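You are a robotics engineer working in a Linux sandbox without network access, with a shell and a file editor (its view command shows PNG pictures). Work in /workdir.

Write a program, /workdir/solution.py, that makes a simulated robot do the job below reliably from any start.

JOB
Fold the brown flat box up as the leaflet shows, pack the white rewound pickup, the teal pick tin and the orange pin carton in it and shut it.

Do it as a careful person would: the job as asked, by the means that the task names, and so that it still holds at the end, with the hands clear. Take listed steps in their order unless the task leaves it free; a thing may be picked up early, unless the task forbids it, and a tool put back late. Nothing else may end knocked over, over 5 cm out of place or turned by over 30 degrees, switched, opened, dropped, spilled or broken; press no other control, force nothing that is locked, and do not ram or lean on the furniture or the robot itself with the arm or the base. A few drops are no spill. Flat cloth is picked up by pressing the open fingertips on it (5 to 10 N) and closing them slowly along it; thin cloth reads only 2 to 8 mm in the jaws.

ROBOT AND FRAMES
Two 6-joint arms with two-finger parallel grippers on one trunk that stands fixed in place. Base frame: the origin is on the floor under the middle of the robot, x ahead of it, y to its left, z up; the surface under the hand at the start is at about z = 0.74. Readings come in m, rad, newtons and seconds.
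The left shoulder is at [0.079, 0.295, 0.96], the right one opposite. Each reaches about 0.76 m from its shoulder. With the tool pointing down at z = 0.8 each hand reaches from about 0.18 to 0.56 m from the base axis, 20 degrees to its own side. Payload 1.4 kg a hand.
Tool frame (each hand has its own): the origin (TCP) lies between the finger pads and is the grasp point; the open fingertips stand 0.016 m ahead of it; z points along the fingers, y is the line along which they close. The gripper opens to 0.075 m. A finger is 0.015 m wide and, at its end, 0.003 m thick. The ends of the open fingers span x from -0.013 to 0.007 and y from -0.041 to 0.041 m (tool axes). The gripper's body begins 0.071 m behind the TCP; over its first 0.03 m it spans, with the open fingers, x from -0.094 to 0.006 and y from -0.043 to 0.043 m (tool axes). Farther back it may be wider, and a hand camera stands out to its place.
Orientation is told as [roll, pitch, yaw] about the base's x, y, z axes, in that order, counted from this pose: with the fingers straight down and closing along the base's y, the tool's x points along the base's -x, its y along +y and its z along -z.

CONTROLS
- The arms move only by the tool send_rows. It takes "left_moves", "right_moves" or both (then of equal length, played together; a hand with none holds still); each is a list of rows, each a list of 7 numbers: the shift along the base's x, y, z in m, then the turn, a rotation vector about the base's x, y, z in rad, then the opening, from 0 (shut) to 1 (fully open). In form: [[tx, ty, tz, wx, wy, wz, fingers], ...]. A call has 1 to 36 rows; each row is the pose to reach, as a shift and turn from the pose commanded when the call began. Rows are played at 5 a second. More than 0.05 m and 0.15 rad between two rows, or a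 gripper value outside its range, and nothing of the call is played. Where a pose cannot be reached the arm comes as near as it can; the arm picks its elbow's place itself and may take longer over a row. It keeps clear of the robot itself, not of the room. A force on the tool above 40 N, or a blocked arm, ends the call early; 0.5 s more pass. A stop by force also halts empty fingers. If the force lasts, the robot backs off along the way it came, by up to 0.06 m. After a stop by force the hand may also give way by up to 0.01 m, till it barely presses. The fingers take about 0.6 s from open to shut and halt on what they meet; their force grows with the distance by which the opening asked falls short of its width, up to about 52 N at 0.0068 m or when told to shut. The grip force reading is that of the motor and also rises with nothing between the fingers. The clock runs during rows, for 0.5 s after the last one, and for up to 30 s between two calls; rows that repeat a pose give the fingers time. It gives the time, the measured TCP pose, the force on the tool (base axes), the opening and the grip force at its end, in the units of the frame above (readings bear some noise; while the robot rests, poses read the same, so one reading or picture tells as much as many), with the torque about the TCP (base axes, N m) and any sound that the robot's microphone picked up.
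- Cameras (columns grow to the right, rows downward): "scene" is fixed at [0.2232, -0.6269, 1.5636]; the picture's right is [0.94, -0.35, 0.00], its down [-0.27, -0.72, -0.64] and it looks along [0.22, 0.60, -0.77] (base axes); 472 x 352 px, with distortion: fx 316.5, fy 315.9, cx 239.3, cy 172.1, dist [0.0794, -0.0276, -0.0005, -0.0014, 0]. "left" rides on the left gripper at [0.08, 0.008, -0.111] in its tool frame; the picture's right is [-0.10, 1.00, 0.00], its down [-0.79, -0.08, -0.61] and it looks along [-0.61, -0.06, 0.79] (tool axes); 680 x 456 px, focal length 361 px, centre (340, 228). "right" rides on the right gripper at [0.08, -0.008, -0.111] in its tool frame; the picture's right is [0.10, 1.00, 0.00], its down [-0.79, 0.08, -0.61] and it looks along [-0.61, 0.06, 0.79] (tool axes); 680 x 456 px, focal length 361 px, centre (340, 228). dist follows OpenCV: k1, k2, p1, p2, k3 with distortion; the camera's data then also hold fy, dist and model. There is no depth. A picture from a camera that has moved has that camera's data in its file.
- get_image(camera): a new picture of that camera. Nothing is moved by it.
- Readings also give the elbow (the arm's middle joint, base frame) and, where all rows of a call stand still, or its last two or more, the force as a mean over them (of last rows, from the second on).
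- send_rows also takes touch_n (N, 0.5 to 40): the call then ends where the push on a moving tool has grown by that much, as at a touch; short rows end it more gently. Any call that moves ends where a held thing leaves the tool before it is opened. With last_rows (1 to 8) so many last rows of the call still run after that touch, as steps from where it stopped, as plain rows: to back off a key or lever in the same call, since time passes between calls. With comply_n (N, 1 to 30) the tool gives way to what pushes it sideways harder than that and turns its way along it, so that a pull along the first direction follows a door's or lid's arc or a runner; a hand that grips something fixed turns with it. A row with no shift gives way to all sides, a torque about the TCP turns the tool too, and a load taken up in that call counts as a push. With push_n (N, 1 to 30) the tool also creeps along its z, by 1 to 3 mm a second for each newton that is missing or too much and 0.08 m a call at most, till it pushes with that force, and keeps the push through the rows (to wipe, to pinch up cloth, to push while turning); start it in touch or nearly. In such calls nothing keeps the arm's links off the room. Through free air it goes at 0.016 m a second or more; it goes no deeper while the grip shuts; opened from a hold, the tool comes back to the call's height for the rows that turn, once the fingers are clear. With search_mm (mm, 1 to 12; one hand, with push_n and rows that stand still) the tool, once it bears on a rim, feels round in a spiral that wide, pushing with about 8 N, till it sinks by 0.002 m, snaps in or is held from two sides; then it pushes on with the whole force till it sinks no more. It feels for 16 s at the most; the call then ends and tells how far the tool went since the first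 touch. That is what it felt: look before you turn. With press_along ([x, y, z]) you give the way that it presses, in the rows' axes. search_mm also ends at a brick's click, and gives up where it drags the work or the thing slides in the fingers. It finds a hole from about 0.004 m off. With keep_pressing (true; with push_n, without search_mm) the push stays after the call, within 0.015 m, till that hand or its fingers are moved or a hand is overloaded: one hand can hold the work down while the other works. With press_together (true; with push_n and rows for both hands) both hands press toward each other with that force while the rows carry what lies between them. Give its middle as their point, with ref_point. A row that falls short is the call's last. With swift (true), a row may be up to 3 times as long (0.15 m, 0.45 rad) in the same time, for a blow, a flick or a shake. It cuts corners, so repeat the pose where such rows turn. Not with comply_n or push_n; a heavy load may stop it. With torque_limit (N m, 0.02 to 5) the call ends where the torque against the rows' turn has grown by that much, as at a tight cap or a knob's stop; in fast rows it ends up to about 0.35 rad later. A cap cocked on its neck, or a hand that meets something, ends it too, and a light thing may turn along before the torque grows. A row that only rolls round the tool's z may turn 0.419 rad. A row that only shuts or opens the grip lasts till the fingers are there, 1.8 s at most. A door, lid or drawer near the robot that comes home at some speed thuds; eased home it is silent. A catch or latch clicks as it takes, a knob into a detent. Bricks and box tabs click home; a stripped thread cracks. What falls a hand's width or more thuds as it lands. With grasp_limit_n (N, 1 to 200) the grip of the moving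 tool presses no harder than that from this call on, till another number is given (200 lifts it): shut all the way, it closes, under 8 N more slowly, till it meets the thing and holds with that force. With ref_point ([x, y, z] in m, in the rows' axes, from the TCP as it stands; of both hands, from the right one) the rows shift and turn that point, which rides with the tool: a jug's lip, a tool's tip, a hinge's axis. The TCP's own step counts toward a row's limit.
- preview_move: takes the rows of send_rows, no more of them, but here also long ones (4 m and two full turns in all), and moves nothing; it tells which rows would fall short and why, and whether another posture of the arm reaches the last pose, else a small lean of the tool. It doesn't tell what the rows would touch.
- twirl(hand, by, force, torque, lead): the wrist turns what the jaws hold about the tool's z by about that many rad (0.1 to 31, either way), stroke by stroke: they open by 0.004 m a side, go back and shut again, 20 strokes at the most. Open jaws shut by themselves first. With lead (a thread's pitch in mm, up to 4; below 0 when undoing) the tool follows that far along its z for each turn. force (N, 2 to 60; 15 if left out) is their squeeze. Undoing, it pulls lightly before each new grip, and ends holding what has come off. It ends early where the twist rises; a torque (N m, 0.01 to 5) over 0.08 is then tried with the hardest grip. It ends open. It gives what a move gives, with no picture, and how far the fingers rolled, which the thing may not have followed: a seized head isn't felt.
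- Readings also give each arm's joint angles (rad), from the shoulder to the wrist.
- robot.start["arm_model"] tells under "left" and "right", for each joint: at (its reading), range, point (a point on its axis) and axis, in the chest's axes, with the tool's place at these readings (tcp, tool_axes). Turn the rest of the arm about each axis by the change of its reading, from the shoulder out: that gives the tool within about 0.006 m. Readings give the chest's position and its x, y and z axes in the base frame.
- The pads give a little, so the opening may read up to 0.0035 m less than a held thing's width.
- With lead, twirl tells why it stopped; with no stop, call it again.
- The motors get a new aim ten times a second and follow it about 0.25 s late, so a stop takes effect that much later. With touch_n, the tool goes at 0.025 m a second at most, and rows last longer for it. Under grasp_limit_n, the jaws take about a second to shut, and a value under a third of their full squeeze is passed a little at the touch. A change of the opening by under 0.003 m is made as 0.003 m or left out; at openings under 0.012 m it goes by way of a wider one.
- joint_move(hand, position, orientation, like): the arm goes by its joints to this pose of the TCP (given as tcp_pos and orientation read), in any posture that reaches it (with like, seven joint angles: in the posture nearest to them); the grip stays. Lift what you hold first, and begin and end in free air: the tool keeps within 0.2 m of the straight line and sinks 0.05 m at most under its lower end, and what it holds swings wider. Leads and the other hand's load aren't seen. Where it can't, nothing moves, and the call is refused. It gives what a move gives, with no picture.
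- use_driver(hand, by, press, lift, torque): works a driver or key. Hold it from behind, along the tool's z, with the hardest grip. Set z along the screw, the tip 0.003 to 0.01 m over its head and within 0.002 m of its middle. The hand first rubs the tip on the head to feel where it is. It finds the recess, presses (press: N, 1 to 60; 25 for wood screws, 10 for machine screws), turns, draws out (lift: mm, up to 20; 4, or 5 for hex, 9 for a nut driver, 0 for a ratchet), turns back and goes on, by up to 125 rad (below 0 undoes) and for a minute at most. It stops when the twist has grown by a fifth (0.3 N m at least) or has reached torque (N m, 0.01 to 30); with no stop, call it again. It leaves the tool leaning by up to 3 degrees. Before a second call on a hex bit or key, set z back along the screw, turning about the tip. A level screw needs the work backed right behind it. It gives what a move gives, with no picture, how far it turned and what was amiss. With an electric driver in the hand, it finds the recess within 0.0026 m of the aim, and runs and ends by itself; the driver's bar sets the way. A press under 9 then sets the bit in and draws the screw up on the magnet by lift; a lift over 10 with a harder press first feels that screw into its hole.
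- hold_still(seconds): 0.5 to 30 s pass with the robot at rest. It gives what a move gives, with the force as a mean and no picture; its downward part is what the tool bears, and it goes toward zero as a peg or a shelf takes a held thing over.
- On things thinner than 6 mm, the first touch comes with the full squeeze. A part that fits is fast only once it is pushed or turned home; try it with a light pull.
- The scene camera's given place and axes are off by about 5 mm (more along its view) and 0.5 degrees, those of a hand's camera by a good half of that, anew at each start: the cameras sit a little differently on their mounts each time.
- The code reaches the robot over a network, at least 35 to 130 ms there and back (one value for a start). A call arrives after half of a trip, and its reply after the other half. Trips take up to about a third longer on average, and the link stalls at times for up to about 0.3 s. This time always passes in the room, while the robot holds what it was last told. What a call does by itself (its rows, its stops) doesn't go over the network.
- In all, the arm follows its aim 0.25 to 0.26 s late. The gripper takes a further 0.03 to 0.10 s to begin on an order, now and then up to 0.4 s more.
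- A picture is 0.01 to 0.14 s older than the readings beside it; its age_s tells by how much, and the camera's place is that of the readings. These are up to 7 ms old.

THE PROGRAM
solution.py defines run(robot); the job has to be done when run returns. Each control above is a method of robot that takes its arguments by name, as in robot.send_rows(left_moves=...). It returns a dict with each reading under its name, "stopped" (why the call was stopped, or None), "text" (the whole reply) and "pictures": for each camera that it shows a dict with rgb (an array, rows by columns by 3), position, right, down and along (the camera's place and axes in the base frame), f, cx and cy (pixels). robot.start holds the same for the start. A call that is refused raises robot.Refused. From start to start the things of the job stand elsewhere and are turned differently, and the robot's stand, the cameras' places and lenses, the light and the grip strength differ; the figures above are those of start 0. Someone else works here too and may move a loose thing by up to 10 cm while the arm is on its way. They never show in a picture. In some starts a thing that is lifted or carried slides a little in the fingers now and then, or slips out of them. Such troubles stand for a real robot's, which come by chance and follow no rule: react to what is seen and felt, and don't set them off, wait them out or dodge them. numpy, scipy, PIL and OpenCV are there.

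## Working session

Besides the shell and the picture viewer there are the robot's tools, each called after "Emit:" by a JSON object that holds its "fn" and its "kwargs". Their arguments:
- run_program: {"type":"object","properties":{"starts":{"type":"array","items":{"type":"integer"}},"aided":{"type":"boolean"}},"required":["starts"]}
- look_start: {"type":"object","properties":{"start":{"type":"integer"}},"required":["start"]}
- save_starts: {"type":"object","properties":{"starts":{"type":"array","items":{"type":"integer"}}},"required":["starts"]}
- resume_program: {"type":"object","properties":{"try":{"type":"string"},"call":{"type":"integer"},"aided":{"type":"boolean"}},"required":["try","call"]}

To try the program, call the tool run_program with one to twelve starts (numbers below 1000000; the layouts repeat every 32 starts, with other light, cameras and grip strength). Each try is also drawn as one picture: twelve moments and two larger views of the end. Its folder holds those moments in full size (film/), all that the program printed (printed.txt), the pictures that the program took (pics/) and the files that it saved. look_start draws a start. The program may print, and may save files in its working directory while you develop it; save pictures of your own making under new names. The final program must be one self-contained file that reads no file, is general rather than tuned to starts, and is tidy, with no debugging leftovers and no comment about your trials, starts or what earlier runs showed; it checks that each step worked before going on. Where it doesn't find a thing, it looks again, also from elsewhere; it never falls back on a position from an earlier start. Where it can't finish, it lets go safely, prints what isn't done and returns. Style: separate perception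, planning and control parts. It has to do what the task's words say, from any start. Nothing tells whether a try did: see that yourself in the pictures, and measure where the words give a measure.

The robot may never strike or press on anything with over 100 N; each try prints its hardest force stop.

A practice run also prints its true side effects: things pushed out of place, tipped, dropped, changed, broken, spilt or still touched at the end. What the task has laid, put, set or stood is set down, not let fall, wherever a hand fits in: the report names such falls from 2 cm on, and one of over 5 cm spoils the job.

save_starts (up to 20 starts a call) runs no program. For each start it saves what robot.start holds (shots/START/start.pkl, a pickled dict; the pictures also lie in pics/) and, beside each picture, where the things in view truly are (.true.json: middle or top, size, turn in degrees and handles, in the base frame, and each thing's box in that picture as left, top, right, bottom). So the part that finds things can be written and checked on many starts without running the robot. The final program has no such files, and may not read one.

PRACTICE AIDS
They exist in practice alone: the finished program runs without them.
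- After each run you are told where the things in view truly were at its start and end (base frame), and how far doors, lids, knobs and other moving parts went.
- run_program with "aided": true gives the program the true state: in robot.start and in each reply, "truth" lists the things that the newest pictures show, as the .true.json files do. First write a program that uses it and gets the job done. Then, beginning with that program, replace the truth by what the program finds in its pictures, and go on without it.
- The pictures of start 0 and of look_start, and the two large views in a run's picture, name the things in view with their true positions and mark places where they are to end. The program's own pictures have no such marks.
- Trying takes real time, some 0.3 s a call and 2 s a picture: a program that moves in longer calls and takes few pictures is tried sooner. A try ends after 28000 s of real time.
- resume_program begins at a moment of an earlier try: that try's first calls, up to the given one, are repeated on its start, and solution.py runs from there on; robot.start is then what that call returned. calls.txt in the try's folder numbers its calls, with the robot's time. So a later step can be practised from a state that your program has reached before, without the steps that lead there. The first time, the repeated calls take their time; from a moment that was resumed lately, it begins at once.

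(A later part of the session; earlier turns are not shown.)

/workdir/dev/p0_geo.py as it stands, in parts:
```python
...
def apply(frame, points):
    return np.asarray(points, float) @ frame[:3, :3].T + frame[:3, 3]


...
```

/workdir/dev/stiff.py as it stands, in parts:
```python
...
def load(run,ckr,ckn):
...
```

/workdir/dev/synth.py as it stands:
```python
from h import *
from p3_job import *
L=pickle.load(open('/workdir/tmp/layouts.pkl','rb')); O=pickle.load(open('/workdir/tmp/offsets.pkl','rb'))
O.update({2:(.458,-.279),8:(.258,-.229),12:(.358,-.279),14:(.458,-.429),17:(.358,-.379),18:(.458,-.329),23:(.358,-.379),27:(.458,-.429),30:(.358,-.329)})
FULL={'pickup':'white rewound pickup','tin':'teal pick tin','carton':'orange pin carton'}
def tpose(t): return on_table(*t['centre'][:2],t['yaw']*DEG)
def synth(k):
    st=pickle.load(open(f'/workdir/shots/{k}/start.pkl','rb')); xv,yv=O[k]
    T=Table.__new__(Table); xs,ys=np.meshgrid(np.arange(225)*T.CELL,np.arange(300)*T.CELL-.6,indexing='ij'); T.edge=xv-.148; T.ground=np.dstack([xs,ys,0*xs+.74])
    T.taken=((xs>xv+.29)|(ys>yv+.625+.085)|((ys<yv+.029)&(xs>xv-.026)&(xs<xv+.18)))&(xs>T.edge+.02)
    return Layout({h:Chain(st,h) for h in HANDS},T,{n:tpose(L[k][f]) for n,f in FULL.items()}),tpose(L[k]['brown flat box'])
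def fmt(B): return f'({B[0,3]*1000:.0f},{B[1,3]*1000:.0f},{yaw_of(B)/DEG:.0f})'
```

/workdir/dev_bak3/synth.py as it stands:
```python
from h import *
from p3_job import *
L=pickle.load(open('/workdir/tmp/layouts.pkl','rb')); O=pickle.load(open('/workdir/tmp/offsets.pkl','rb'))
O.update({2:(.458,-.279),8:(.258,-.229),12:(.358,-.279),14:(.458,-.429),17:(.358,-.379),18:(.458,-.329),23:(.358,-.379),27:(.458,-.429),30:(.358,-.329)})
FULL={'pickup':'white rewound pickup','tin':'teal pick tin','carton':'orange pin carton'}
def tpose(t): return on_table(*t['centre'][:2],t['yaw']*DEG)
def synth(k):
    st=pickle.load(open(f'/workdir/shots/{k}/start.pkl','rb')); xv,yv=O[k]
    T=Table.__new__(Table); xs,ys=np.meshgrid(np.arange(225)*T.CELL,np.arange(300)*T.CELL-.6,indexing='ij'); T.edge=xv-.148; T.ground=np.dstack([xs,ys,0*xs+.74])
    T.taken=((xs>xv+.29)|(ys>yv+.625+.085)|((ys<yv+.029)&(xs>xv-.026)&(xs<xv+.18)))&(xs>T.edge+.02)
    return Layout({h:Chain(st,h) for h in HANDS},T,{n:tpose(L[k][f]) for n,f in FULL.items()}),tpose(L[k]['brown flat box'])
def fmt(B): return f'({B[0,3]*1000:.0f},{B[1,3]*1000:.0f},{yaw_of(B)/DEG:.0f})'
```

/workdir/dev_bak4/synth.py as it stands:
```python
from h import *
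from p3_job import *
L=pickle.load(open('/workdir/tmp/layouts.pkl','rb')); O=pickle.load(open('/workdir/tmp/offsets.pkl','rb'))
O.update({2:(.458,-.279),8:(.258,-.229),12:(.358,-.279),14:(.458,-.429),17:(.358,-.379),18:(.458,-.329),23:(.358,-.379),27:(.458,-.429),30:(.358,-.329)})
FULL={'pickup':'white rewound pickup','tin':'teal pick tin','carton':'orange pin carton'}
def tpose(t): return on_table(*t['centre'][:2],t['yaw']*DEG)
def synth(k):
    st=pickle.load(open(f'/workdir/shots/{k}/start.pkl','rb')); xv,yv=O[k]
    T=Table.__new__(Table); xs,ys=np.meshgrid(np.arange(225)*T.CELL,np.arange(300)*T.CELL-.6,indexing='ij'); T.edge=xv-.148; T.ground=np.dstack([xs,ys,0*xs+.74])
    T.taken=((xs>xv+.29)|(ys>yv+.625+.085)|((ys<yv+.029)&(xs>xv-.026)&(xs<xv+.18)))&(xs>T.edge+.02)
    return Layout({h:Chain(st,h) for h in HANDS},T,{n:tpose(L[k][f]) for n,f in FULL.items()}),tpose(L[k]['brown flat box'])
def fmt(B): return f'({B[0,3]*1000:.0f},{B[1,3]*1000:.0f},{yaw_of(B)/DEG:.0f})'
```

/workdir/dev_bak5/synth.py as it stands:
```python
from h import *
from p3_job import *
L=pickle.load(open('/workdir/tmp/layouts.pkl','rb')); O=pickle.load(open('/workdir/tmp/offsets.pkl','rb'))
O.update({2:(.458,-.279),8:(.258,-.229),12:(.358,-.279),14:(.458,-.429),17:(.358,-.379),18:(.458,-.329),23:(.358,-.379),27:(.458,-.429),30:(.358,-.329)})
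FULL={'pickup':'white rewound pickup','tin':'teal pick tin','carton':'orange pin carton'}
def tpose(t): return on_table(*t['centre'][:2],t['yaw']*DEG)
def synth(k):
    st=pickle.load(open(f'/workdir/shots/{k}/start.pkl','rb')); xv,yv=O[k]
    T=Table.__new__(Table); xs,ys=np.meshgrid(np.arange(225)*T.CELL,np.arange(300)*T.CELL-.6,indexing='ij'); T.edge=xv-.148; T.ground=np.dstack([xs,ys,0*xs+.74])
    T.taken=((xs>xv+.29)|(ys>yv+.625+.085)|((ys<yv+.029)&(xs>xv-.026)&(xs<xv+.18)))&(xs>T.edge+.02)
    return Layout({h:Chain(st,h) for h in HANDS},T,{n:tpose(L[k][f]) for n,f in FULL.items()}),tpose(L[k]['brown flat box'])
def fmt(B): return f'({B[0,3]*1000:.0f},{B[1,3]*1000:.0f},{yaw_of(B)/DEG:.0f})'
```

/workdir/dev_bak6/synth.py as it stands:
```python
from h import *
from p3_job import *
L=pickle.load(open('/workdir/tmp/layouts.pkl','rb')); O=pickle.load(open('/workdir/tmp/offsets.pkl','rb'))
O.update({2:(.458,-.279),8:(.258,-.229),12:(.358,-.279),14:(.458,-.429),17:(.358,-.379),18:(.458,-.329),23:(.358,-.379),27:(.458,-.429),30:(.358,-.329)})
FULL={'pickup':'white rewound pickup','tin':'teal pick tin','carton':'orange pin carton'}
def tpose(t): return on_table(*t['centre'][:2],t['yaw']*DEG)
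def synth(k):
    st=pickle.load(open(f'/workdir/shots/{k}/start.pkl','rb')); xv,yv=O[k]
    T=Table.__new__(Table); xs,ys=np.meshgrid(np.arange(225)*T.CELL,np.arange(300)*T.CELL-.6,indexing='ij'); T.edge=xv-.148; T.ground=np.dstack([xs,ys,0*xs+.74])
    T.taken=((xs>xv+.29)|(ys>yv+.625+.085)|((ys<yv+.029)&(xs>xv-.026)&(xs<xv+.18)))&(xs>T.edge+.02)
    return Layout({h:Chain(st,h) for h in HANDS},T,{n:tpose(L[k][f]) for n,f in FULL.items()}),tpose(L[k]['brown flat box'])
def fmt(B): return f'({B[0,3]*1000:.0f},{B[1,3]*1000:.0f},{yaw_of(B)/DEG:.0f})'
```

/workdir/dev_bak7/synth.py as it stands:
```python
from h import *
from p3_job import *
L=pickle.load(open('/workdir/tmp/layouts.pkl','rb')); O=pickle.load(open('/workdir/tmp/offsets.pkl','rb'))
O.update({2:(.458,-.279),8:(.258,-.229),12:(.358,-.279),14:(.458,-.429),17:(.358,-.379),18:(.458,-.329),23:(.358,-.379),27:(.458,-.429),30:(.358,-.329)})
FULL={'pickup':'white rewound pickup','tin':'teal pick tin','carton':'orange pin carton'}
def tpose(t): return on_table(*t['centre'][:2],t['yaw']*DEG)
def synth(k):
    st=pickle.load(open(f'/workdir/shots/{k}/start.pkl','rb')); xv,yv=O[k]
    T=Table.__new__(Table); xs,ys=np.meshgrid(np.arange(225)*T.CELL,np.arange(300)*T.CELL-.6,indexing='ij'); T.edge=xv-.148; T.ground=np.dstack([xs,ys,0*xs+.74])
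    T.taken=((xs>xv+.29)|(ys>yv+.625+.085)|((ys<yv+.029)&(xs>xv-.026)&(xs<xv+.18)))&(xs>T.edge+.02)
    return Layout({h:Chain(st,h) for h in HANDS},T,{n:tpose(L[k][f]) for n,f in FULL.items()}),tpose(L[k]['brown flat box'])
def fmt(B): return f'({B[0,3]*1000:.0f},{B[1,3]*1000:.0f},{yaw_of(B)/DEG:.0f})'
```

```bash
cd /workdir; sed -n 1,400p dev/p4_run.py
```

```text
from p3_job import *  # DEV
# ============================================================================
# The job, step by step
# ============================================================================

ATTEMPTS = 7
SET_TIME = 4.5
FULL_GRIP = 200
ALL_ROUND = np.arange(0, 360, 5)
LATCHED = {"left side": 90, "right side": 90, "left front ear": 90, "right front ear": 90,
           "front": 89.5, "top": 81, "inner": 98}
SPRUNG_OPEN = {"back": 48, "lid": 48, "flap": 66}
VIEWS = {"side": (70, 0, 150), "ears": (70, 0, 150), "catch": (70, -60, 165), "roll": (70, -60, 165),
         "wing": (70, 120, 150), "back": (110, 100, 185), "shut": (120, 0, 170)}
FOLDS = {  # step: for each of its folds, the angles that it may have and those at which it is done
    "side": {"{} side": ((0, 120), (78, 112)), "{} front ear": ((-60, 10), (-60, 10)), "{} back ear": ((-60, 10), (-60, 10))},
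    "ears": {"{} side": ((60, 112), (82, 112)), "{} front ear": ((-60, 110), (76, 104)), "{} back ear": ((-60, 110), (79, 104))},
    "catch": {"front": ((0, 80), (36, 95))},
    "roll": {"front": ((0, 100), (82, 100)), "top": ((0, 100), (65, 100)), "inner": ((0, 110), (60, 110))},
    "wing": {"{} wing": ((0, 124), (86, 124))},
    "back": {"back": ((0, 70), (30, 70)), "lid": ((-12, 20), (-20, 32)), "flap": ((0, 100), (52, 100))},
    "shut": {"back": ((20, 92), (80, 100)), "lid": ((-10, 96), (82, 110))},
}


def apart(first, second):
    """How far two poses of the box differ at its ends."""
    return np.linalg.norm(first[:2, 3] - second[:2, 3]) + 0.12 * abs(wrap(yaw_of(first) - yaw_of(second)))


class Job:
    def __init__(self, robot):
        self.rig = Rig(robot)
        self.chains = {hand: arm.chain for hand, arm in self.rig.arms.items()}
        self.box, self.table = None, None
        self.angles, self.last_seen, self.items, self.packed = {}, {}, {}, {}
        self.stages, self.tried = [], defaultdict(list)
        self.latched = self.lid_creased = False

    def note(self, *args):  # DEV
        pass  # DEV

    def ck(self, *args):  # DEV
        pass  # DEV

    def record(self, *args):  # DEV
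        pass  # DEV

    @property
    def layout(self):
        return Layout(self.chains, self.table, self.items)

    def own(self, hand):
        """The box's end that lies at a hand's side; and the other way round."""
        return hand if self.box[0, 1] > 0 else OTHER[hand]

    # ---- Looking

    def survey(self):
        """Finds the blank, and from close views of it how each arm's true pose differs from its readings."""
        rig = self.rig
        shots = [rig.shot_of(camera, picture) for camera, picture in rig.robot.start["pictures"].items()]
        rig.move(**{hand: [parked(hand)] for hand in HANDS}, step=0.045)
        for _ in range(ATTEMPTS):
            fits = self.view_blank(search_box(shots, on_table(0.4, 0.03, 0.0), {}, 0.26, ALL_ROUND, 0.006))
            self.box = calibrate(rig, [fit for fit in fits if fit.share > 0.6 and fit.count > 50])
            print("fits", [(fit.count, round(fit.share, 2)) for fit in fits])  # DEV
            if self.box is not None:
                break
            shots = [rig.look("scene")] + [fit.shot for fit in fits[-6:]]
        else:
            raise GiveUp("the flat box isn't to be found")
        print("box", self.box[:2, 3] / MM, yaw_of(self.box) / DEG)  # DEV
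        shots = [fit.shot for fit in fits]
        for shot in shots:
            shot.camera = rig.arms[shot.hand].true_camera(shot)
        for name in ITEMS:
            if not self.spot(name, shots):
                self.find(name)
        self.table = Table(shots, self.box, self.items)
        print("items", {name: (place[:2, 3] / MM).round() for name, place in self.items.items()}, self.table.edge)  # DEV

    def view_blank(self, guess):
        """Fits the flat blank to pictures from several postures of each arm."""
        fits = []
        for hand in HANDS:
            for view in survey_views(self.chains[hand], hand, guess[:2, 3]):
                self.rig.move(**{hand: [view]}, step=0.04, rest=1)
                shot = self.rig.look(hand)
                fit = fit_blank(shot, search_box([shot], guess, {}, 0.05, np.arange(-12, 13, 2)))
                if fit.share < 0.6:
                    fit = max(fit, fit_blank(shot, search_box([shot], guess, {}, 0.14, ALL_ROUND, 0.006)), key=BoxFit.merit)
                if fit.share > 0.8:
                    guess = on_table(*fit.box[:2, 3], yaw_of(fit.box))
                fits.append(fit)
            self.rig.move(**{hand: [parked(hand)]}, step=0.04)
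        return fits

    def spot(self, name, shots):
        """Notes where an item lies, if the pictures show it within the arms' reach."""
        sightings = [sighting for shot in shots for sighting in sight(shot, name, self.box)
                     if sighting.pose[0, 3] < 0.78 and abs(sighting.pose[1, 3]) < 0.44]
        if sightings:
            self.items[name] = min(sightings, key=lambda sighting: sighting.doubt).pose
        return bool(sightings)

    def find(self, name):
        """Looks over the table for an item."""
        for point in search_points(self.items.get(name, self.box)[:3, 3]) + [self.box[:3, 3]]:
            hand = min(HANDS, key=lambda hand: np.linalg.norm((point - self.chains[hand].points[0])[:2]))
            self.park(OTHER[hand])
            self.rig.fly({hand: table_view(self.chains[hand], hand, point)}, rest=1)
            if self.spot(name, [self.rig.look(hand)]):
                return
        raise GiveUp(f"the {name} isn't to be found")

    def inspect(self, hand, step, doubts=None):
        """Looks across the box and reads its pose and its folds anew, from another view if the first is poor."""
        doubts = {name: span for name, span in (doubts or {}).items() if not (self.latched and name in LATCHED)}
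        loose = [name for name in self.angles if not (self.latched and name in LATCHED)]
        spot, guesses = np.array(VIEWS[step]), [self.last_seen] + [{**self.angles, **SPRUNG_OPEN}] * ("lid" in doubts)
        for looker, shift in ((hand, (0, 0, 0)), (hand, (40, 0, 60)), (OTHER[hand], (20, 0, 40))):
            if looker != hand:
                self.stand_by(hand)
            view = box_view(self.chains[looker], looker, self.box, spot + shift, OPENING * (step == "shut"))
            self.rig.fly({looker: view}, rest=1, grip=FULL_GRIP)
            shot = self.rig.look(looker)
            fit = read_box(shot, self.box, self.angles, loose, doubts)
            for angles in guesses:
                if (fit.share < 0.9 or "lid" in doubts) and angles != self.angles:
                    fit = max(fit, read_box(shot, self.box, angles, loose, doubts), key=BoxFit.merit)
            self.record(step, loose, doubts, fit)  # DEV
            if looker != hand:
                self.stand_by(looker)
            if fit.count >= 40 and fit.share >= 0.55:
                break
        else:
            raise GiveUp("the box isn't to be seen")
        self.box = on_table(*fit.box[:2, 3], yaw_of(fit.box))
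        self.angles.update({name: fit.angles[name] / DEG for name in doubts})
        self.last_seen = dict(self.angles)
        for name in list(self.items):
            self.spot(name, [shot])
        return shot

    def doubts(self, hand, step):
        """The folds that a step works on, with the angles that they may have."""
        spans = {name.format(self.own(hand)): span for name, (span, _) in FOLDS[step].items()}
        return {**spans, "lid": (-10, 70)} if step == "back" and self.lid_creased else spans

    def lacking(self, hand, step):
        """The folds of a step that aren't as they should be."""
        wanted = {name.format(self.own(hand)): span for name, (_, span) in FOLDS[step].items()}
        return [name for name, (low, high) in wanted.items() if not low <= self.angles.get(name, 0) <= high]

    # ---- Getting ready for a step

    def stand_by(self, *hands):
        self.rig.fly({hand: Way(within_reach(self.chains[hand], ready_way(self.box, hand).pose, parked(hand).pose))
                      for hand in hands})

    def park(self, *hands):
        self.rig.fly({hand: parked(hand) for hand in hands})

    def withdraw(self):
        """Lets go of whatever the hands hold or press, and takes them clear of the box."""
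        rig = self.rig
        widths = {hand: min(arm.width + 14 * MM, OPENING) if arm.width > 1.5 * MM else 0.0 for hand, arm in rig.arms.items()}
        rig.move(**{hand: [Way(arm.tool, arm.grip * OPENING)] for hand, arm in rig.arms.items()}, strict=False)
        rig.move(**{hand: [Way(None, widths[hand])] for hand in HANDS}, rest=2, grip=FULL_GRIP, strict=False)
        for hand, arm in rig.arms.items():
            below = TABLE_Z + 0.13 - apply(arm.tool, TIP)[2]
            if below > 0:
                back = backed_off(Way(arm.tool), 25)
                rig.move(**{hand: [back, raised(back, max(below / MM - 20, 0))]}, step=0.015, strict=False)
        self.stand_by(*HANDS)

    def sites(self, step, hand):
        print("  eases", step, [(role.site(self.chains, facing(self.box)).ease.tolist(), round(role.costs(self.chains, facing(self.box)[None]).min(), 1)) for role in roles_of(step, hand)])  # DEV
        return [role.site(self.chains, facing(self.box)) for role in roles_of(step, hand)]

    def arrange(self, stages, berth=0.0):
        """Takes the box to where some stages are within reach, with a berth round the items, unless it lies well enough."""
        carriers = [hand for hand in HANDS if 70 < self.angles.get(hand + " side", 0) < 115]
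        if carriers and self.box[0, 1] < 0.45:
            self.turn_round(OTHER[carriers[0]])
        layout = Layout(self.chains, self.table, self.items, berth)
        move = layout.best_place(self.box, self.angles, stages, carriers) if carriers else None
        if move:
            self.stand_by(*HANDS)
            self.carry(*move)

    def carry(self, goal, hand):
        """Draws the box over the mat by a standing side."""
        rig, grip = self.rig, roles_of("carry", hand)[0]
        print("carry", hand, goal[:2, 3] / MM, yaw_of(goal) / DEG)  # DEV
        self.inspect(hand, "side")
        site = grip.site(self.chains, self.box, goal)
        rig.move(**{hand: [carrying_way(site, hand, height, 40) for height in (110, 70, 22)]})
        rig.move(**{hand: [carrying_way(site, hand, 22, 0)]}, rest=3, grip=25)
        self.note("gripped", hand)  # DEV
        sites = [Site(blend(self.box, goal, share), site.ease) for share in np.linspace(0, 1, 7)]
        rig.move(**{hand: [carrying_way(site, hand, 27, 0) for site in sites] + [carrying_way(sites[-1], hand, 22, 0)]},
                 step=0.012, swing=0.06, rest=1)
        self.note("drawn", hand)  # DEV
        rig.move(**{hand: [carrying_way(sites[-1], hand, height, 36) for height in (22, 22, 110)]}, grip=FULL_GRIP)
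        self.box = goal
        self.stand_by(hand)

    def turn_round(self, hand):
        """Lifts a blank that lies the wrong way round by its standing side, and sets it down with the lid away."""
        rig, side = self.rig, SIDE_OF[hand]
        self.park(OTHER[hand])
        self.inspect(hand, "side")
        self.ck("turn")  # DEV
        first, *sites = self.layout.best_turn(self.box, hand)[1]
        rig.move(**{hand: [lifting_way(first, hand, height, 40) for height in (110, 70, 22)]})
        rig.move(**{hand: [lifting_way(first, hand, 22)]}, rest=3, grip=40)
        self.note("gripped", hand)  # DEV
        held = inverse(lifting_way(first, hand, 22).pose) @ self.box
        try:
            rig.move(**{hand: [lifting_way(site, hand, 27) for site in (first, sites[0])]}, step=0.012, retries=0)
            rig.move(**{hand: [lifting_way(sites[0], hand, 22 + Layout.LIFT, 0, Layout.CANT)]}, step=0.012, swing=0.06, retries=0, rest=2)  # DEV
            self.note("lifted", hand)  # DEV
            rig.move(**{hand: [lifting_way(site, hand, 22 + Layout.LIFT, 0, Layout.CANT) for site in sites]},
                     step=0.012, swing=0.06, retries=0)
            self.note("turned", hand)  # DEV
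            rig.move(**{hand: [lifting_way(sites[-1], hand, 22)]}, step=0.008, retries=0, rest=1)
        finally:
            place = rig.arms[hand].tool @ held
            self.box = on_table(*place[:2, 3], yaw_of(place))
        self.note("down", hand)  # DEV
        rig.move(**{hand: [lifting_way(sites[-1], hand, height, 36) for height in (22, 22, 110)]}, grip=FULL_GRIP)
        self.stand_by(hand)

    def approach(self, step, ends, in_doubt):
        """Sees to it that the box lies where a step can be done, and gives the hand for it, which has had a look."""
        steps = self.stages[0][0]
        for _ in range(ATTEMPTS):
            self.arrange([(steps, ends), *self.stages[1:]])
            layout, before = self.layout, self.box
            hand = min(map(self.own, ends), key=lambda hand: layout.step_costs(facing(before)[None], steps, hand)[0])
            self.stand_by(OTHER[hand])
            self.inspect(hand, step, self.doubts(hand, step) if in_doubt else {})
            if apart(before, self.box) < 15 * MM:
                break
        return hand

    # ---- Folding

    def touch_mat(self, hand, panel, hold):
        """Sets the fingertips down beside a panel. Its site takes on the height at which this hand finds the mat.

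        Gives the height that they have in it, which is below zero where the panel overhangs the table.
        """
        rig, arm = self.rig, self.rig.arms[hand]
        touch = [panel.sliding(11, -2, 0, down) for down in (0, 9, 9, 3)]
        rig.move(**{hand: [panel.sliding(11, 100), panel.sliding(11, 12)], hold.hand: [hold.over(100), hold.over(12)]})
        rig.move(**{hand: touch, hold.hand: hold.set_down()[2:]}, step=0.008)
        self.note("touch", hand)  # DEV
        height = panel.tip(arm)[2]
        if height > 7:
            raise Setback("the fingertips came down on something")
        if apply(panel.site.box, panel.tip(arm) * MM)[0] < self.table.edge + 4 * MM:
            return height
        if height < -3:
            rig.move(**{hand: [raised(way, height) for way in touch[1:]]})
            self.note("touch2", hand)  # DEV
        panel.site = panel.site.lifted(panel.tip(arm)[2])
        return 0.0

    def meet_edge(self, hand, panel, hold):
        """Slides the fingertips over the mat against a flat panel's edge.

        Friction may leave them high on the edge, so they ease off and press down once more before they bite.
        """
        rig, arm = self.rig, self.rig.arms[hand]
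        height, press = self.touch_mat(hand, panel, hold), panel.PRESS
        counter = hold.down(-0.5 * press * panel.inward[:2])
        rig.move(**{hand: [panel.sliding(11, height, 0, 0.15 * press), panel.sliding(5, height, 3, 0.23 * press),
                           panel.sliding(0, height, press, 0.38 * press)], hold.hand: [hold.down()] * 2 + [counter]}, step=0.005)
        self.note("push", hand)  # DEV
        for down in (0.15 * press, -1, -4):
            if panel.gap(arm) > 3:
                rig.move(**{hand: [panel.sliding(0, height, press, down)]})
                self.note("eased", hand)  # DEV
        if abs(panel.gap(arm)) > 7:
            raise Setback("the fingertips didn't meet the edge")
        rig.move(**{hand: [panel.sliding(0, height, *effort) for effort in ((2, 1), (2, 9), (press, 9), (press, 3))]})
        self.note("bite", hand)  # DEV
        if abs(panel.gap(arm)) > 7:
            raise Setback("the fingertips rode over the edge")

    def catch_flap(self, hand, flap):
        """Lifts a flat panel by the friction on its edge. Gives the angle at which it will rest."""
        rig, arm = self.rig, self.rig.arms[hand]
        start, aim = flap.place_of(arm), 0.0
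        for _ in range(3):
            short = flap.CATCH - flap.turned(start, arm)
            if short > 2:
                rig.move(**{hand: [flap.caught(start, angle) for angle in steps(aim, aim + short + 3, 6)]}, rest=3)
                aim += short + 3
                self.note(f"caught {aim:.0f} {flap.turned(start, arm):.0f}", hand)  # DEV
        if not 30 < flap.turned(start, arm) < 80:
            raise Setback("the fingertips lost the edge")
        return 0.47 * flap.turned(start, arm)

    def fold_flap(self, hand, kind):
        """Creases a flat side or wing far past upright, so that it springs back to upright."""
        site, held, at_edge = self.sites(kind, hand)
        rig, flat, hold, end = self.rig, Flap(at_edge, hand, kind), Hold(held, OTHER[hand], kind), self.own(hand)
        rest = self.angles.get(f"{end} {kind}", 0)
        if rest < 12:
            self.meet_edge(hand, flat, hold)
            rest = self.catch_flap(hand, flat)
        else:
            self.touch_mat(hand, flat, hold)
        flap = Flap(Site(flat.site.box, site.ease), hand, kind)
        rig.move(**{hand: [flat.sliding(11, 0.6 * flat.depth), *flap.hook_and_turn(rest)], hold.hand: [hold.down()]}, step=0.012)
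        self.note("peak", hand)  # DEV
        rig.wait(SET_TIME)
        rig.move(**{hand: flap.let_back()})
        rig.move(**{hold.hand: [hold.over(2), hold.over(85)]})
        self.stand_by(hold.hand)
        self.angles[f"{end} {kind}"] = 0.58 * flap.peak
        if kind == "side":
            self.angles.update({end + " front ear": -42, end + " back ear": -42})

    def turn_ears(self, hand):
        rig, side, lacking = self.rig, SIDE_OF[hand], self.lacking(hand, "ears")
        if hand + " front ear" in lacking:
            site, held = self.sites("front ear", hand)
            hold, angle = Hold(held, OTHER[hand], "front ear"), self.angles[hand + " front ear"]
            rig.move(**{hand: [site.way((side * 125, -70, 100))], hold.hand: hold.set_down()})
            if angle < 8:
                self.push_ear(site, hand, "front", angle - 12, 66, 10)
            self.twist_ear(site, hand, max(angle, 42))
            rig.move(**{hand: [site.way((side * 125, 0, 85))], hold.hand: [hold.over(2), hold.over(70)]})
        site, held = self.sites("back ear", hand)
        hold = Hold(held, OTHER[hand], "back ear")
        rig.move(**{hand: [site.way((side * 125, 0, 85))], hold.hand: hold.set_down()})
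        if hand + " back ear" in lacking:
            self.push_ear(site, hand, "back", self.angles[hand + " back ear"] - 12, 145, 86)
        nudge = [site.against(hand + " side", {hand + " side": angle}, (side * 128, 0), 0, (side * 20, 0), push)
                 for angle, push in ((70, 0), (94, 1.5))]
        rig.move(**{hand: [raised(nudge[0], 45), *nudge, nudge[1], nudge[0], raised(nudge[0], 50)]}, step=0.02)
        rig.move(**{hold.hand: [hold.over(2), hold.over(85)]})
        self.stand_by(hold.hand)
        self.angles.update({hand + " side": 90, hand + " front ear": 86, hand + " back ear": 84})

    def push_ear(self, site, hand, end, first, peak, last):
        start = ear_way(site, hand, end, first)
        self.rig.move(**{hand: [raised(start, 50), start] + [ear_way(site, hand, end, angle, 1.4)
                                                              for angle in steps(first + 10, peak, 14)]})
        self.note(end, hand)  # DEV
        if peak > 90:
            self.rig.wait(SET_TIME - 1)
        back = [ear_way(site, hand, end, angle) for angle in steps(peak - 15, last, 20)]
        self.rig.move(**{hand: back + [raised(back[-1], 50)]})

    def twist_ear(self, site, hand, first):
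        """Takes a front ear that is part way in between the jaws, and creases it far past square."""
        rig, start = self.rig, ear_grip(site, hand, first, 70)
        rig.move(**{hand: [raised(start, 55), start]})
        self.note("astride", hand)  # DEV
        self.ck(f"twist_{hand}")  # DEV
        rig.move(**{hand: [ear_grip(site, hand, first)]}, rest=3, grip=14)
        self.note("ear held", hand)  # DEV
        rig.move(**{hand: [ear_grip(site, hand, angle) for angle in steps(first + 8, 152, 10)]})
        self.note("twisted", hand)  # DEV
        rig.wait(SET_TIME - 1)
        rig.move(**{hand: [ear_grip(site, hand, angle) for angle in steps(140, 88, 12)]})
        self.note("back", hand)  # DEV
        loose = ear_grip(site, hand, 88, 24)
        rig.move(**{hand: [loose, loose, raised(loose, 55)]}, grip=FULL_GRIP)
        self.note("let go", hand)  # DEV

    def lift_front(self, hand):
        """Raises the front wall, its top and the inner wall as one, so that they stay about half way up."""
        site, held = self.sites("catch", hand)
        rig, arm, front, hold = self.rig, self.rig.arms[hand], Front(site, hand), Hold(held, OTHER[hand], "catch")
        first = self.angles.get("front", 0)
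        if first < 7:
            self.meet_edge(hand, front, hold)
            first, up = 0, front.tip(arm)[2]
        else:
            up = -5
            start = front.caught(first, up, 0, 12)
            rig.move(**{hand: [raised(start, 80), start], hold.hand: hold.set_down()})
            rig.move(**{hand: [front.caught(first, up, 0, 2), front.caught(first, up)],
                        hold.hand: [hold.down(-0.5 * front.PRESS * front.inward[:2])]}, step=0.008)
        self.note("hooked", hand)  # DEV
        rig.move(**{hand: [front.caught(angle, up) for angle in (*steps(first, first + 15, 3), *steps(first + 21, 86, 6))]})
        self.note("up", hand)  # DEV
        if abs(front.gap(arm)) > 12:
            raise Setback("the finger lost the inner wall's edge")
        rig.wait(SET_TIME - 1)
        away = front.caught(48, up, 0, 14)
        rig.move(**{hand: [front.caught(angle, up, 5) for angle in (74, 62, 48)] + [front.caught(48, up, 0), away, raised(away, 70)],
                    hold.hand: [hold.down()]})
```

```bash
cd /workdir; sed -n 400,750p dev/p4_run.py
```

```text
                    hold.hand: [hold.down()]})
        rig.move(**{hold.hand: [hold.over(2), hold.over(90)]})
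        self.stand_by(hold.hand)
        self.angles["front"] = 46

    def roll_front(self, hand):
        site, held = self.sites("roll", hand)
        rig, side, front, hold = self.rig, SIDE_OF[hand], Front(site, hand), Hold(held, OTHER[hand], "roll")
        first = min(self.angles["front"] - 6, 40)
        start = front.pushed_up(first)
        rig.move(**{hand: [raised(start, 85), start], hold.hand: hold.set_down()})
        rig.move(**{hand: [front.pushed_up(angle, np.interp(angle, [40, 75], [0, 2.5])) for angle in steps(first + 7, 88, 8)]
                    + [front.rolled(roll, 5) for roll in steps(10, 50, 10)]
                    + [front.rolled(roll, 6, 6) for roll in steps(60, 100, 10)]})
        self.note("rolled", hand)  # DEV
        rig.move(**{hold.hand: [hold.over(2), hold.over(15), hold.over(55, (-side * 20, 14)), hold.over(80, (-side * 90, 24))]})
        rig.move(**{hand: [front.rolled(roll, 7, 2) for roll in steps(110, 130, 10)]})
        self.note("r130", hand)  # DEV
        self.ck("r130")  # DEV
        self.latch_front(hand, front)
        self.stand_by(hold.hand)
        self.angles.update(LATCHED)

    def latch_front(self, hand, front):
        """The jaws squeeze the tabs over their slots, then ease off while pressing down so that the tabs drop in."""
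        rig, arm = self.rig, self.rig.arms[hand]
        rig.move(**{hand: [front.rolled(roll, 2, -2) for roll in steps(140, 160, 10)]})
        height, rig.heard = front.site.tip_of(arm)[2], []
        for _ in range(6):
            rig.move(**{hand: [front.astride(height + 2, 14), front.astride(height + 6, 0)]}, rest=4, grip=FULL_GRIP)
            heard = list(rig.heard); self.note("squeeze", hand); rig.heard = heard  # DEV
            for grip in (22, 15, 10) if arm.width < 10 * MM else ():
                if rig.clicks < 2:
                    rig.move(**{hand: [front.astride(height, 0, 20)]}, rest=3, grip=grip)
                    heard = list(rig.heard); self.note(f"latch {grip}", hand); rig.heard = heard  # DEV
            if rig.clicks >= 2:
                break
        self.latched = rig.clicks >= 2
        rig.move(**{hand: [front.astride(height, 0), front.astride(height, 34), front.astride(height, 34), front.astride(70, 34)]},
                 grip=FULL_GRIP)
        self.note("front", hand)  # DEV
        if self.latched:
            rig.move(**{hand: [front.on_top(z) for z in (70, 70, 55, 45)] + [front.on_top(46, 22)]}, rest=2)
            self.note("seating", hand)  # DEV
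            rig.move(**{hand: [front.on_top(46)]})
        rig.move(**{hand: [front.on_top(100)]})
        self.note("seated", hand)  # DEV

    def fold_back(self, hand):
        """Creases the back wall's foot and the lid's flap, while the other hand holds the front wall."""
        if self.angles.get("lid", 0) > 32:
            self.flatten_lid(hand)
        rig, holder, held = self.rig, OTHER[hand], self.sites("back", hand)[1]
        rig.move(**{holder: [clamp_way(held, holder, 100, 30), clamp_way(held, holder, 16, 30)]})
        rig.move(**{holder: [clamp_way(held, holder, 16, 0)]}, rest=2)
        rig.move(**{holder: [clamp_way(held, holder, 16, 0, 8)]})
        if "back" in self.lacking(hand, "back"):
            self.raise_back(hand, Lid(Site(self.box), hand))
            self.inspect(hand, "back", self.doubts(hand, "back"))
        if "back" not in self.lacking(hand, "back"):
            self.crease_flap(hand, Lid(Site(self.box), hand))
        rig.move(**{holder: [clamp_way(held, holder, 16, width) for width in (0, 30, 30)] + [clamp_way(held, holder, 100, 30)]})
        self.stand_by(holder)

    def raise_back(self, hand, lid):
        rig, first = self.rig, self.angles.get("back", 0)
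        rig.move(**{hand: [raised(lid.by_wing(first, 34), 80), lid.by_wing(first, 34)]})
        rig.move(**{hand: [lid.by_wing(first, 0)]}, rest=3, grip=14)
        self.note("wing held", hand)  # DEV
        rig.move(**{hand: [lid.by_wing(angle, 0, 3) for angle in steps(first + 6, 102, 6)]})
        self.note("up", hand)  # DEV
        rig.wait(SET_TIME)
        rig.move(**{hand: [lid.by_wing(angle, 0) for angle in steps(95, 62, 8)]})
        rig.move(**{hand: [lid.by_wing(62, 30), lid.by_wing(62, 30), lid.by_wing(62, 30, out=60)]}, grip=FULL_GRIP)
        self.note("let go", hand)  # DEV
        self.angles.update(back=46, lid=22 * self.lid_creased)

    def crease_flap(self, hand, lid):
        rig, back, bend, peak = self.rig, self.angles["back"], self.angles.get("lid", 0), lid.FLAP_PEAK
        upright, rest = 90 - back - bend, 0.57 * peak
        rig.move(**{hand: [lid.by_flap(back, bend, upright + 20, 72, 70), lid.by_flap(back, bend, upright, 72, 45),
                           lid.by_flap(back, bend, upright, 72)]})
        rig.move(**{hand: [lid.by_flap(back, bend, upright, 0)]}, rest=4)
        self.note("pinched", hand)  # DEV
        if rig.arms[hand].width < 0.8 * MM:
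            raise Setback("the jaws missed the flap")
        rig.move(**{hand: [lid.by_flap(np.interp(angle, [upright, peak], [back, back - 10]), bend, angle, 0)
                           for angle in steps(upright + 10, peak, 10)]})
        self.note("peak", hand)  # DEV
        rig.wait(3)
        rig.move(**{hand: [lid.by_flap(back, bend, rest, width) for width in (0, 20, 20)] + [lid.by_flap(back, bend, rest, 20, 60)]})
        self.note("flap", hand)  # DEV
        self.angles.update(back=back - 4, flap=rest)

    # ---- Packing

    def plan_packing(self, name):
        others = {other: place for other, place in self.items.items() if other != name}
        packing = Packing(Layout(self.chains, self.table, others), self.box, self.angles, name, self.items[name], self.packed)
        plan = packing.plan()
        if plan is None:
            raise Blocked("no hand can take it from where it lies")
        return packing, *plan

    def pack(self, name):
        """Sets an item down in the box. One that has fallen in is taken up again for that, if a hand fits."""
        for attempt in range(ATTEMPTS):
            try:
                if attempt:
                    self.find(name)
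                self.ck(f"{name}_{attempt}")  # DEV
                self.pick_and_put(name)
            except Blocked as trouble:
                print(f"{name}: {trouble}")
                if not over_floor(self.box, self.items[name][:3, 3]):
                    self.arrange(self.stages, berth=(attempt + 1) * 25 * MM)
            except Setback as trouble:
                print(f"{name}: {trouble}")
                self.note("setback", *HANDS)  # DEV
                self.withdraw()
                continue
            print("  in box", name, (inverse(self.box) @ self.items[name])[:2, 3] / MM)  # DEV
            if out_of_the_way(name, inverse(self.box) @ self.items[name]):
                self.packed[name] = inverse(self.box) @ self.items.pop(name)
                return
        raise GiveUp(f"the {name} can't be packed")

    def pick_and_put(self, name):
        rig = self.rig
        packing, hand, width, pick, put, route = self.plan_packing(name)
        self.park(OTHER[hand])
        self.stand_by(hand)
        view = raised(backed_off(Way(pick), 95), 15).pose
        rig.fly({hand: Way(within_reach(self.chains[hand], view, parked(hand).pose), OPENING)}, rest=1)
        before = self.items[name]
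        if not self.spot(name, [rig.look(hand)]) or np.linalg.norm((self.items[name] - before)[:2, 3]) > 25 * MM:
            raise Setback("it isn't where it was")
        print(name, hand, (self.items[name] - before)[:2, 3] / MM)  # DEV
        packing, hand, width, pick, put, route = self.plan_packing(name)
        arm, wide = rig.arms[hand], min(width + packing.pick_play, OPENING)
        rig.move(**{hand: [raised(Way(pick, wide), 70), raised(Way(pick, wide), 20)]})
        rig.move(**{hand: [Way(pick, wide)]}, step=0.008, rest=1)
        rig.move(**{hand: [Way(pick, 0.0)]}, rest=4, grip=18)
        self.note("picked", hand)  # DEV
        if not -5 * MM < arm.width - width < 3 * MM:
            raise Setback("the jaws didn't shut on it as they should")
        try:
            rig.move(**{hand: [Way(tool, 0.0) for tool in route]}, retries=0, rest=1)
            self.note("over", hand)  # DEV
            rig.move(**{hand: [raised(Way(put, 0.0), 12)]}, step=0.015, retries=0)
        except Setback:
            self.put_back(hand, name, pick, route)
            raise
        rig.move(**{hand: [Way(put, 0.0, -2 * Z)]}, step=0.006, retries=0, rest=1)
        self.note("put", hand)  # DEV
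        loose = Way(put, arm.width + packing.PUT_PLAY + 2 * MM)
        rig.move(**{hand: [loose, loose, loose, raised(loose, 25), raised(loose, 90)]}, step=0.02)
        self.items[name] = packing.slot
        if not self.spot(name, [self.inspect(hand, "side")]):
            self.find(name)
        self.note("packed", hand)  # DEV

    def put_back(self, hand, name, pick, route):
        """Sets an item that is still in the jaws down where it was. One that has slipped out is looked for below them."""
        rig, arm = self.rig, self.rig.arms[hand]
        rig.wait(1)
        if arm.width < 10 * MM:
            self.items[name] = on_table(*apply(arm.tool, TIP)[:2], 0.0)
            return
        rig.settle(hand)
        passed = min(range(len(route)), key=lambda index: np.linalg.norm((route[index] - arm.tool)[:2, 3]))
        rig.move(**{hand: [Way(tool, 0.0) for tool in (*route[passed::-1], pick)]}, step=0.015, retries=0, strict=False)

    # ---- Shutting

    def hold_corner(self, hand):
        """The other hand presses on the box's front corner."""
        corner = Hold(self.sites("shut", hand)[1], OTHER[hand], "shut")
        self.rig.move(**{corner.hand: corner.set_down()})
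        self.note("held", corner.hand)  # DEV
        if not corner.bears(self.rig.arms[corner.hand]):
            raise Setback("the holding fingers missed the box's corner")
        return corner

    def shut(self, hand):
        rig, lid, corner = self.rig, Lid(Site(self.box), hand), self.hold_corner(hand)
        back, bend, flap = self.angles["back"], self.angles["lid"], min(self.angles["flap"], 70)
        start = lid.pushed_over(back, bend, flap, gap=14)
        upright = min(bend + (90 - back) * (0.25 if bend < 10 else 0.55), 56)
        self.lid_creased = True
        rig.move(**{hand: [backed_off(start, 70), start]})
        rig.move(**{hand: [lid.pushed_over(angle, np.interp(angle, [back, 90], [bend, upright]), flap,
                                           np.interp(angle, [back, 90], [0, 2.3])) for angle in steps(back, 90, 7)],
                    corner.hand: [corner.down(), corner.down(), corner.down((0, 2))]})
        self.note("upright", hand, corner.hand)  # DEV
        rig.move(**{hand: [lid.pushed_over(90, angle, flap, 2.3) for angle in steps(upright, 56, 6)],
                    corner.hand: [corner.down((0, 2))] * 3 + [corner.down()]}, rest=1)
        self.note("over", hand, corner.hand)  # DEV
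        self.ck("over")  # DEV
        if not corner.bears(rig.arms[corner.hand]):
            raise Setback("the holding fingers slid off the box's corner")
        self.tuck(hand, lid, corner)
        self.stand_by(corner.hand)
        self.angles.update(back=88, lid=94, flap=86)

    def flatten_lid(self, hand):
        """Takes the crease out of a lid that has sprung open again, since it would close before the back wall is up."""
        rig, lid, corner = self.rig, Lid(Site(self.box), hand), self.hold_corner(hand)
        back, bend, flap = self.angles["back"], self.angles["lid"], self.angles["flap"]
        start = lid.pushed_back(back, bend, flap, gap=14)
        rig.move(**{hand: [backed_off(start, 60), start]
                    + [lid.pushed_back(back * share, bend * share, flap, 2) for share in steps(1, 0, 0.1)]
                    + [lid.pushed_back(0, 0, flap, 6)]})
        self.note("flat", hand)  # DEV
        rig.wait(SET_TIME)
        back_up = [lid.pushed_back(angle, angle, flap, gap=angle / 2) for angle in steps(0, 18, 6)]
        rig.move(**{hand: back_up + [backed_off(back_up[-1], 70)]})
        rig.move(**{corner.hand: corner.lift_off(10, 50)})
        self.stand_by(corner.hand)
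        self.note("let go", hand)  # DEV
        self.angles.update(back=8, lid=10)
        self.inspect(hand, "back")

    def dip_flap(self, hand, lid, angle, spot):
        """Bends the flap in with one fingertip till it is over the inside, and lowers it there. Gives the push that holds it.

        A fingertip too near the crease lets the flap come down on the front wall; one past its end catches it and jams.
        """
        rig, arm = self.rig, self.rig.arms[hand]
        rest, lever = min(self.angles["flap"], 70), 34.0
        for _ in range(4):
            inward = 1.5
            bending = [lid.tucking(spot, angle, flap, np.interp(flap, [rest, 118], [-1.4, inward]), lever)
                       for flap in steps(rest - 4, 118, 7)]
            rig.move(**{hand: bending}, step=0.01, grip=20)
            for lid_angle in (angle, angle, 64, 68, 72):
                self.note(f"bent {lid.lag(arm).round(1)} {inward:.1f}", hand)  # DEV
                inward = np.clip(inward + 0.25 * lid.lag(arm)[1], 0, 4)
                rig.move(**{hand: [lid.tucking(spot, lid_angle, 118, inward, np.interp(lid_angle, [60, 72], [lever, 28]))]})
                if lid.lag(arm)[2] < -6:
                    break
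            else:
                return inward
            self.note(f"blocked {lid.lag(arm).round(1)} {inward:.1f}", hand)  # DEV
            lever += -6 if lid_angle < 70 else 4
            rig.move(**{hand: bending[::-1]}, step=0.01)
        raise Setback("the flap doesn't go into the box")

    def tuck(self, hand, lid, corner):
        """Gets the flap into the box, draws the front finger out from behind it and presses the lid."""
        rig, arm = self.rig, self.rig.arms[hand]
        angle, spot = lid.touched(arm)
        inward = min(self.dip_flap(hand, lid, angle, spot), 1.5)
        self.note(f"dipped {lid.lag(arm).round(1)}", hand)  # DEV
        rig.move(**{hand: [lid.tucking(spot, 73, 118, inward)]})
        rig.move(**{corner.hand: corner.lift_off(10, 50)})
        rig.move(**{hand: [lid.tucking(spot, 76, 118, inward)]})
        self.note(f"low {lid.lag(arm).round(1)}", hand)  # DEV
        width = arm.grip * OPENING / MM
        rig.move(**{hand: [lid.pressed(spot, lid_angle, tilt, width + wider, (0, -4))
                           for lid_angle, tilt, wider in ((77, 18, 5), (79, 10, 11), (82, 3, 17))]}, step=0.01, swing=0.06)
        self.note("peeled", hand)  # DEV
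        rig.move(**{hand: [lid.pressed(spot, 86, -3, 62, (0, -4)), lid.pressed(spot, 90, -7, 62, (0, -10))]}, step=0.01)
        self.note("pressed", hand)  # DEV
        rig.wait(SET_TIME + 1)
        rest = lid.pressed(spot, 90, -7, 62)
        rig.move(**{hand: [rest, raised(rest, 12), raised(rest, 70)]}, step=0.01)
        self.note("shut", hand)  # DEV

    # ---- The whole job

    def begin(self):
        self.survey()
        first = self.own(self.layout.first_hand(self.box))
        self.stages = [(("side",), (first,)), (("side",), (OTHER[first],)),
                       *[(("front ear", "back ear"), (hand,)) for hand in HANDS], (("catch",), HANDS), (("roll",), HANDS),
                       *[(("wing",), (hand,)) for hand in HANDS], (("back",), HANDS), (("shut",), HANDS)]

    def next_stage(self):
        """Does the first stage that is left and looks whether it worked; if not, it stays first.

        Where either hand may do it, the other one takes over after three tries.
        """
        stage = (first, *_), ends = self.stages[0]
        step, tried, hand = "ears" if first == "front ear" else first, self.tried[stage], None
        if len(tried) >= ATTEMPTS:
            raise GiveUp(f"the step '{step}' fails")
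        if len(tried) >= 3:
            ends = (min(ends, key=tried.count),)
        try:
            for name in Packing.PLACES if step == "shut" else ():
                if name not in self.packed:
                    self.pack(name)
            hand = self.approach(step, ends, in_doubt=bool(tried))
            if not tried or self.lacking(hand, step):
                if self.undone_before(step):
                    self.stages.insert(0, ((self.undone_before(step),), HANDS))
                    return
                print(step, hand, len(tried))  # DEV
                self.ck(f"{step}{len(self.stages)}_{len(tried)}")  # DEV
                self.ACTIONS[step](self, hand)
                self.inspect(hand, step, self.doubts(hand, step))
            if self.lacking(hand, step):
                print(f"{step}: not yet as it should be: {', '.join(self.lacking(hand, step))}")
            else:
                self.stages.pop(0)
        except Setback as trouble:
            print(f"{step}: {trouble}")
            self.note("setback", *HANDS)  # DEV
            self.withdraw()
        tried.append(hand)

    def undone_before(self, step):
        """The earlier step that a failed try at this one has undone, if any."""
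        front, back, lid = (self.angles.get(name, 0) for name in ("front", "back", "lid"))
        if step == "roll" and front < 28:
            return "catch"
        if step == "shut" and back < 75 and (back < 26 or lid > 32):
            return "back"
        return None

    ACTIONS = {"side": lambda job, hand: job.fold_flap(hand, "side"), "ears": turn_ears, "catch": lift_front,
               "roll": roll_front, "wing": lambda job, hand: job.fold_flap(hand, "wing"), "back": fold_back, "shut": shut}

    def left_to_do(self):
        steps = [steps[0] for steps, _ in self.stages] if self.box is not None else ["all"]
        return ", ".join(steps + [f"pack the {name}" for name in ITEMS if name not in self.packed])

    def finish(self):
        """Takes the hands clear of everything."""
        if self.box is not None:
            self.withdraw()
        self.rig.move(**{hand: [parked(hand)] for hand in HANDS}, step=0.04, strict=False)


def run(robot):
    job = Job(robot)
    try:
        job.begin()
        while job.stages:
            job.next_stage()
        print("The box is folded, packed and shut.")
    except (GiveUp, Setback, robot.Refused) as trouble:
        print(f"Giving up: {trouble}. Not done: {job.left_to_do()}.")
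    job.finish()
```

```bash
cd /workdir; cat > tmp/ko2.py <<'EOF'
import sys; sys.path.insert(0,'/workdir/dev')
from synth import *
T=pickle.load(open('/workdir/tmp/ko.pkl','rb')); ch=synth(8)[0].chains['left']; sh=ch.points[0,:2]
print(sh)
def terms(p):
    # spheres: (x,y,z,r)
    sph=p[4:].reshape(-1,3); out=[]
    for x,z,r in sph:
        P=(T@np.array([x,0,z,1]))[:,:3]
        be=P[:,::2]-p[:2]
        out+=[np.linalg.norm(np.maximum(be,0),axis=-1)+np.minimum(be.max(-1),0)-r,np.linalg.norm(P[:,:2]-sh,axis=-1)-r-p[2], P[:,0]-r-p[3]]
    return np.array(out).T
def res(p,p0): return np.r_[terms(p).min(1)*1000,(p-p0)*30]
rng=np.random.default_rng(0)
for name,p0 in (('3',[.157,.832,.06,.07, .08,-.118,.043, -.044,-.078,.065, 0,0,.02]),
           ('4',[.157,.832,.06,.07, .08,-.118,.043, -.044,-.078,.06, 0,0,.02,-.044,-.14,.05]),
           ('5',[.157,.832,.06,.07, .08,-.118,.043, -.064,-.078,.045, -.02,-.078,.045, 0,0,.02,-.044,-.14,.05])):
    p0=np.array(p0); best=None
    for k in range(40):
        s=least_squares(res,p0+rng.normal(0,.01,len(p0))*(k>0),args=(p0,),loss='soft_l1',f_scale=2)
        if best is None or s.cost<best.cost: best=s
    p=best.x; M=terms(p)*1000; e=M.min(1)
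    print(name,round(best.cost),(p[:4]*1000).round(),(p[4:].reshape(-1,3)*1000).round().tolist(),np.percentile(e,[0,2,10,25,50,75,90,98,100]).round(1),np.bincount(M.argmin(1),minlength=M.shape[1]).reshape(-1,3).tolist())
    if name=='4':
        for k in np.argsort(-np.abs(e))[:16]: print('  ',round(e[k]),divmod(M[k].argmin(),3),'tip',(apply(T[k],TIP)*1000).round(),'x',(T[k,:3,0]*100).round(),'z',(T[k,:3,2]*100).round())
EOF
OMP_NUM_THREADS=1 python3 tmp/ko2.py
```

```text
[0.1 0.3]
3 1447 [152. 846.  49.  -3.] [[73.0, -121.0, 39.0], [-57.0, -83.0, 60.0], [-14.0, -35.0, 39.0]] [-14.3 -10.5  -5.3  -2.7  -0.    2.9   5.9  12.7  21.4] [[72, 16, 0], [91, 4, 1], [95, 0, 0]]
4 1110 [152. 846.  50.  -2.] [[78.0, -121.0, 35.0], [-60.0, -82.0, 58.0], [-12.0, -26.0, 34.0], [-22.0, -78.0, 54.0]] [-15.1  -9.9  -4.8  -2.4   0.1   2.5   4.8   7.8  23.2] [[53, 14, 0], [70, 2, 1], [65, 0, 0], [71, 3, 0]]
   23 (np.int64(1), np.int64(0)) tip [298. -16. 740.] x [14. 94. 32.] z [ 57.  19. -80.]
   -15 (np.int64(2), np.int64(0)) tip [136.  47. 740.] x [-81. -11.  57.] z [-56. -15. -82.]
   15 (np.int64(2), np.int64(0)) tip [167.  37. 820.] x [-85.  -4.  52.] z [-52.  -2. -86.]
   -15 (np.int64(2), np.int64(0)) tip [138.  70. 740.] x [-84.   9.  53.] z [-51.  19. -84.]
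   -13 (np.int64(2), np.int64(0)) tip [138.   5. 740.] x [-83. -21.  52.] z [-55.   8. -83.]
   12 (np.int64(2), np.int64(0)) tip [168. 174. 820.] x [-91.  12.  40.] z [-40.  -3. -92.]
   -12 (np.int64(0), np.int64(0)) tip [274. 116. 750.] x [-51.  72. -46.] z [ 44. -24. -86.]
   11 (np.int64(2), np.int64(0)) tip [168. 230. 820.] x [-90. -25.  36.] z [-38.   3. -92.]
   -10 (np.int64(2), np.int64(0)) tip [148.  36. 740.] x [-88. -14.  45.] z [-36. -40. -84.]
   -10 (np.int64(0), np.int64(1)) tip [202. 200. 870.] x [-72.  63. -30.] z [  9. -34. -94.]
   -10 (np.int64(0), np.int64(0)) tip [282.  68. 740.] x [-35.  86. -37.] z [ 57. -11. -81.]
   -9 (np.int64(0), np.int64(0)) tip [234. 179. 750.] x [-50.  82. -28.] z [ 16. -23. -96.]
   9 (np.int64(2), np.int64(0)) tip [167.   6. 820.] x [-79. -50.  35.] z [-38.  -5. -92.]
   9 (np.int64(2), np.int64(0)) tip [165. 131. 820.] x [-57. -61.  55.] z [-51. -26. -82.]
   -8 (np.int64(0), np.int64(0)) tip [216. 236. 740.] x [-67.  72. -20.] z [ -9. -34. -94.]
   -8 (np.int64(0), np.int64(1)) tip [210. 245. 750.] x [-98.  17.  -7.] z [   7.   -1. -100.]
5 1069 [156. 848.  53. -11.] [[76.0, -121.0, 32.0], [-60.0, -81.0, 54.0], [-22.0, -77.0, 49.0], [-12.0, -27.0, 30.0], [-54.0, -156.0, 35.0]] [-15.   -9.9  -4.7  -2.4   0.1   2.5   4.7   7.1  15. ] [[54, 14, 0], [70, 1, 0], [69, 2, 0], [65, 0, 0], [1, 2, 1]]
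```

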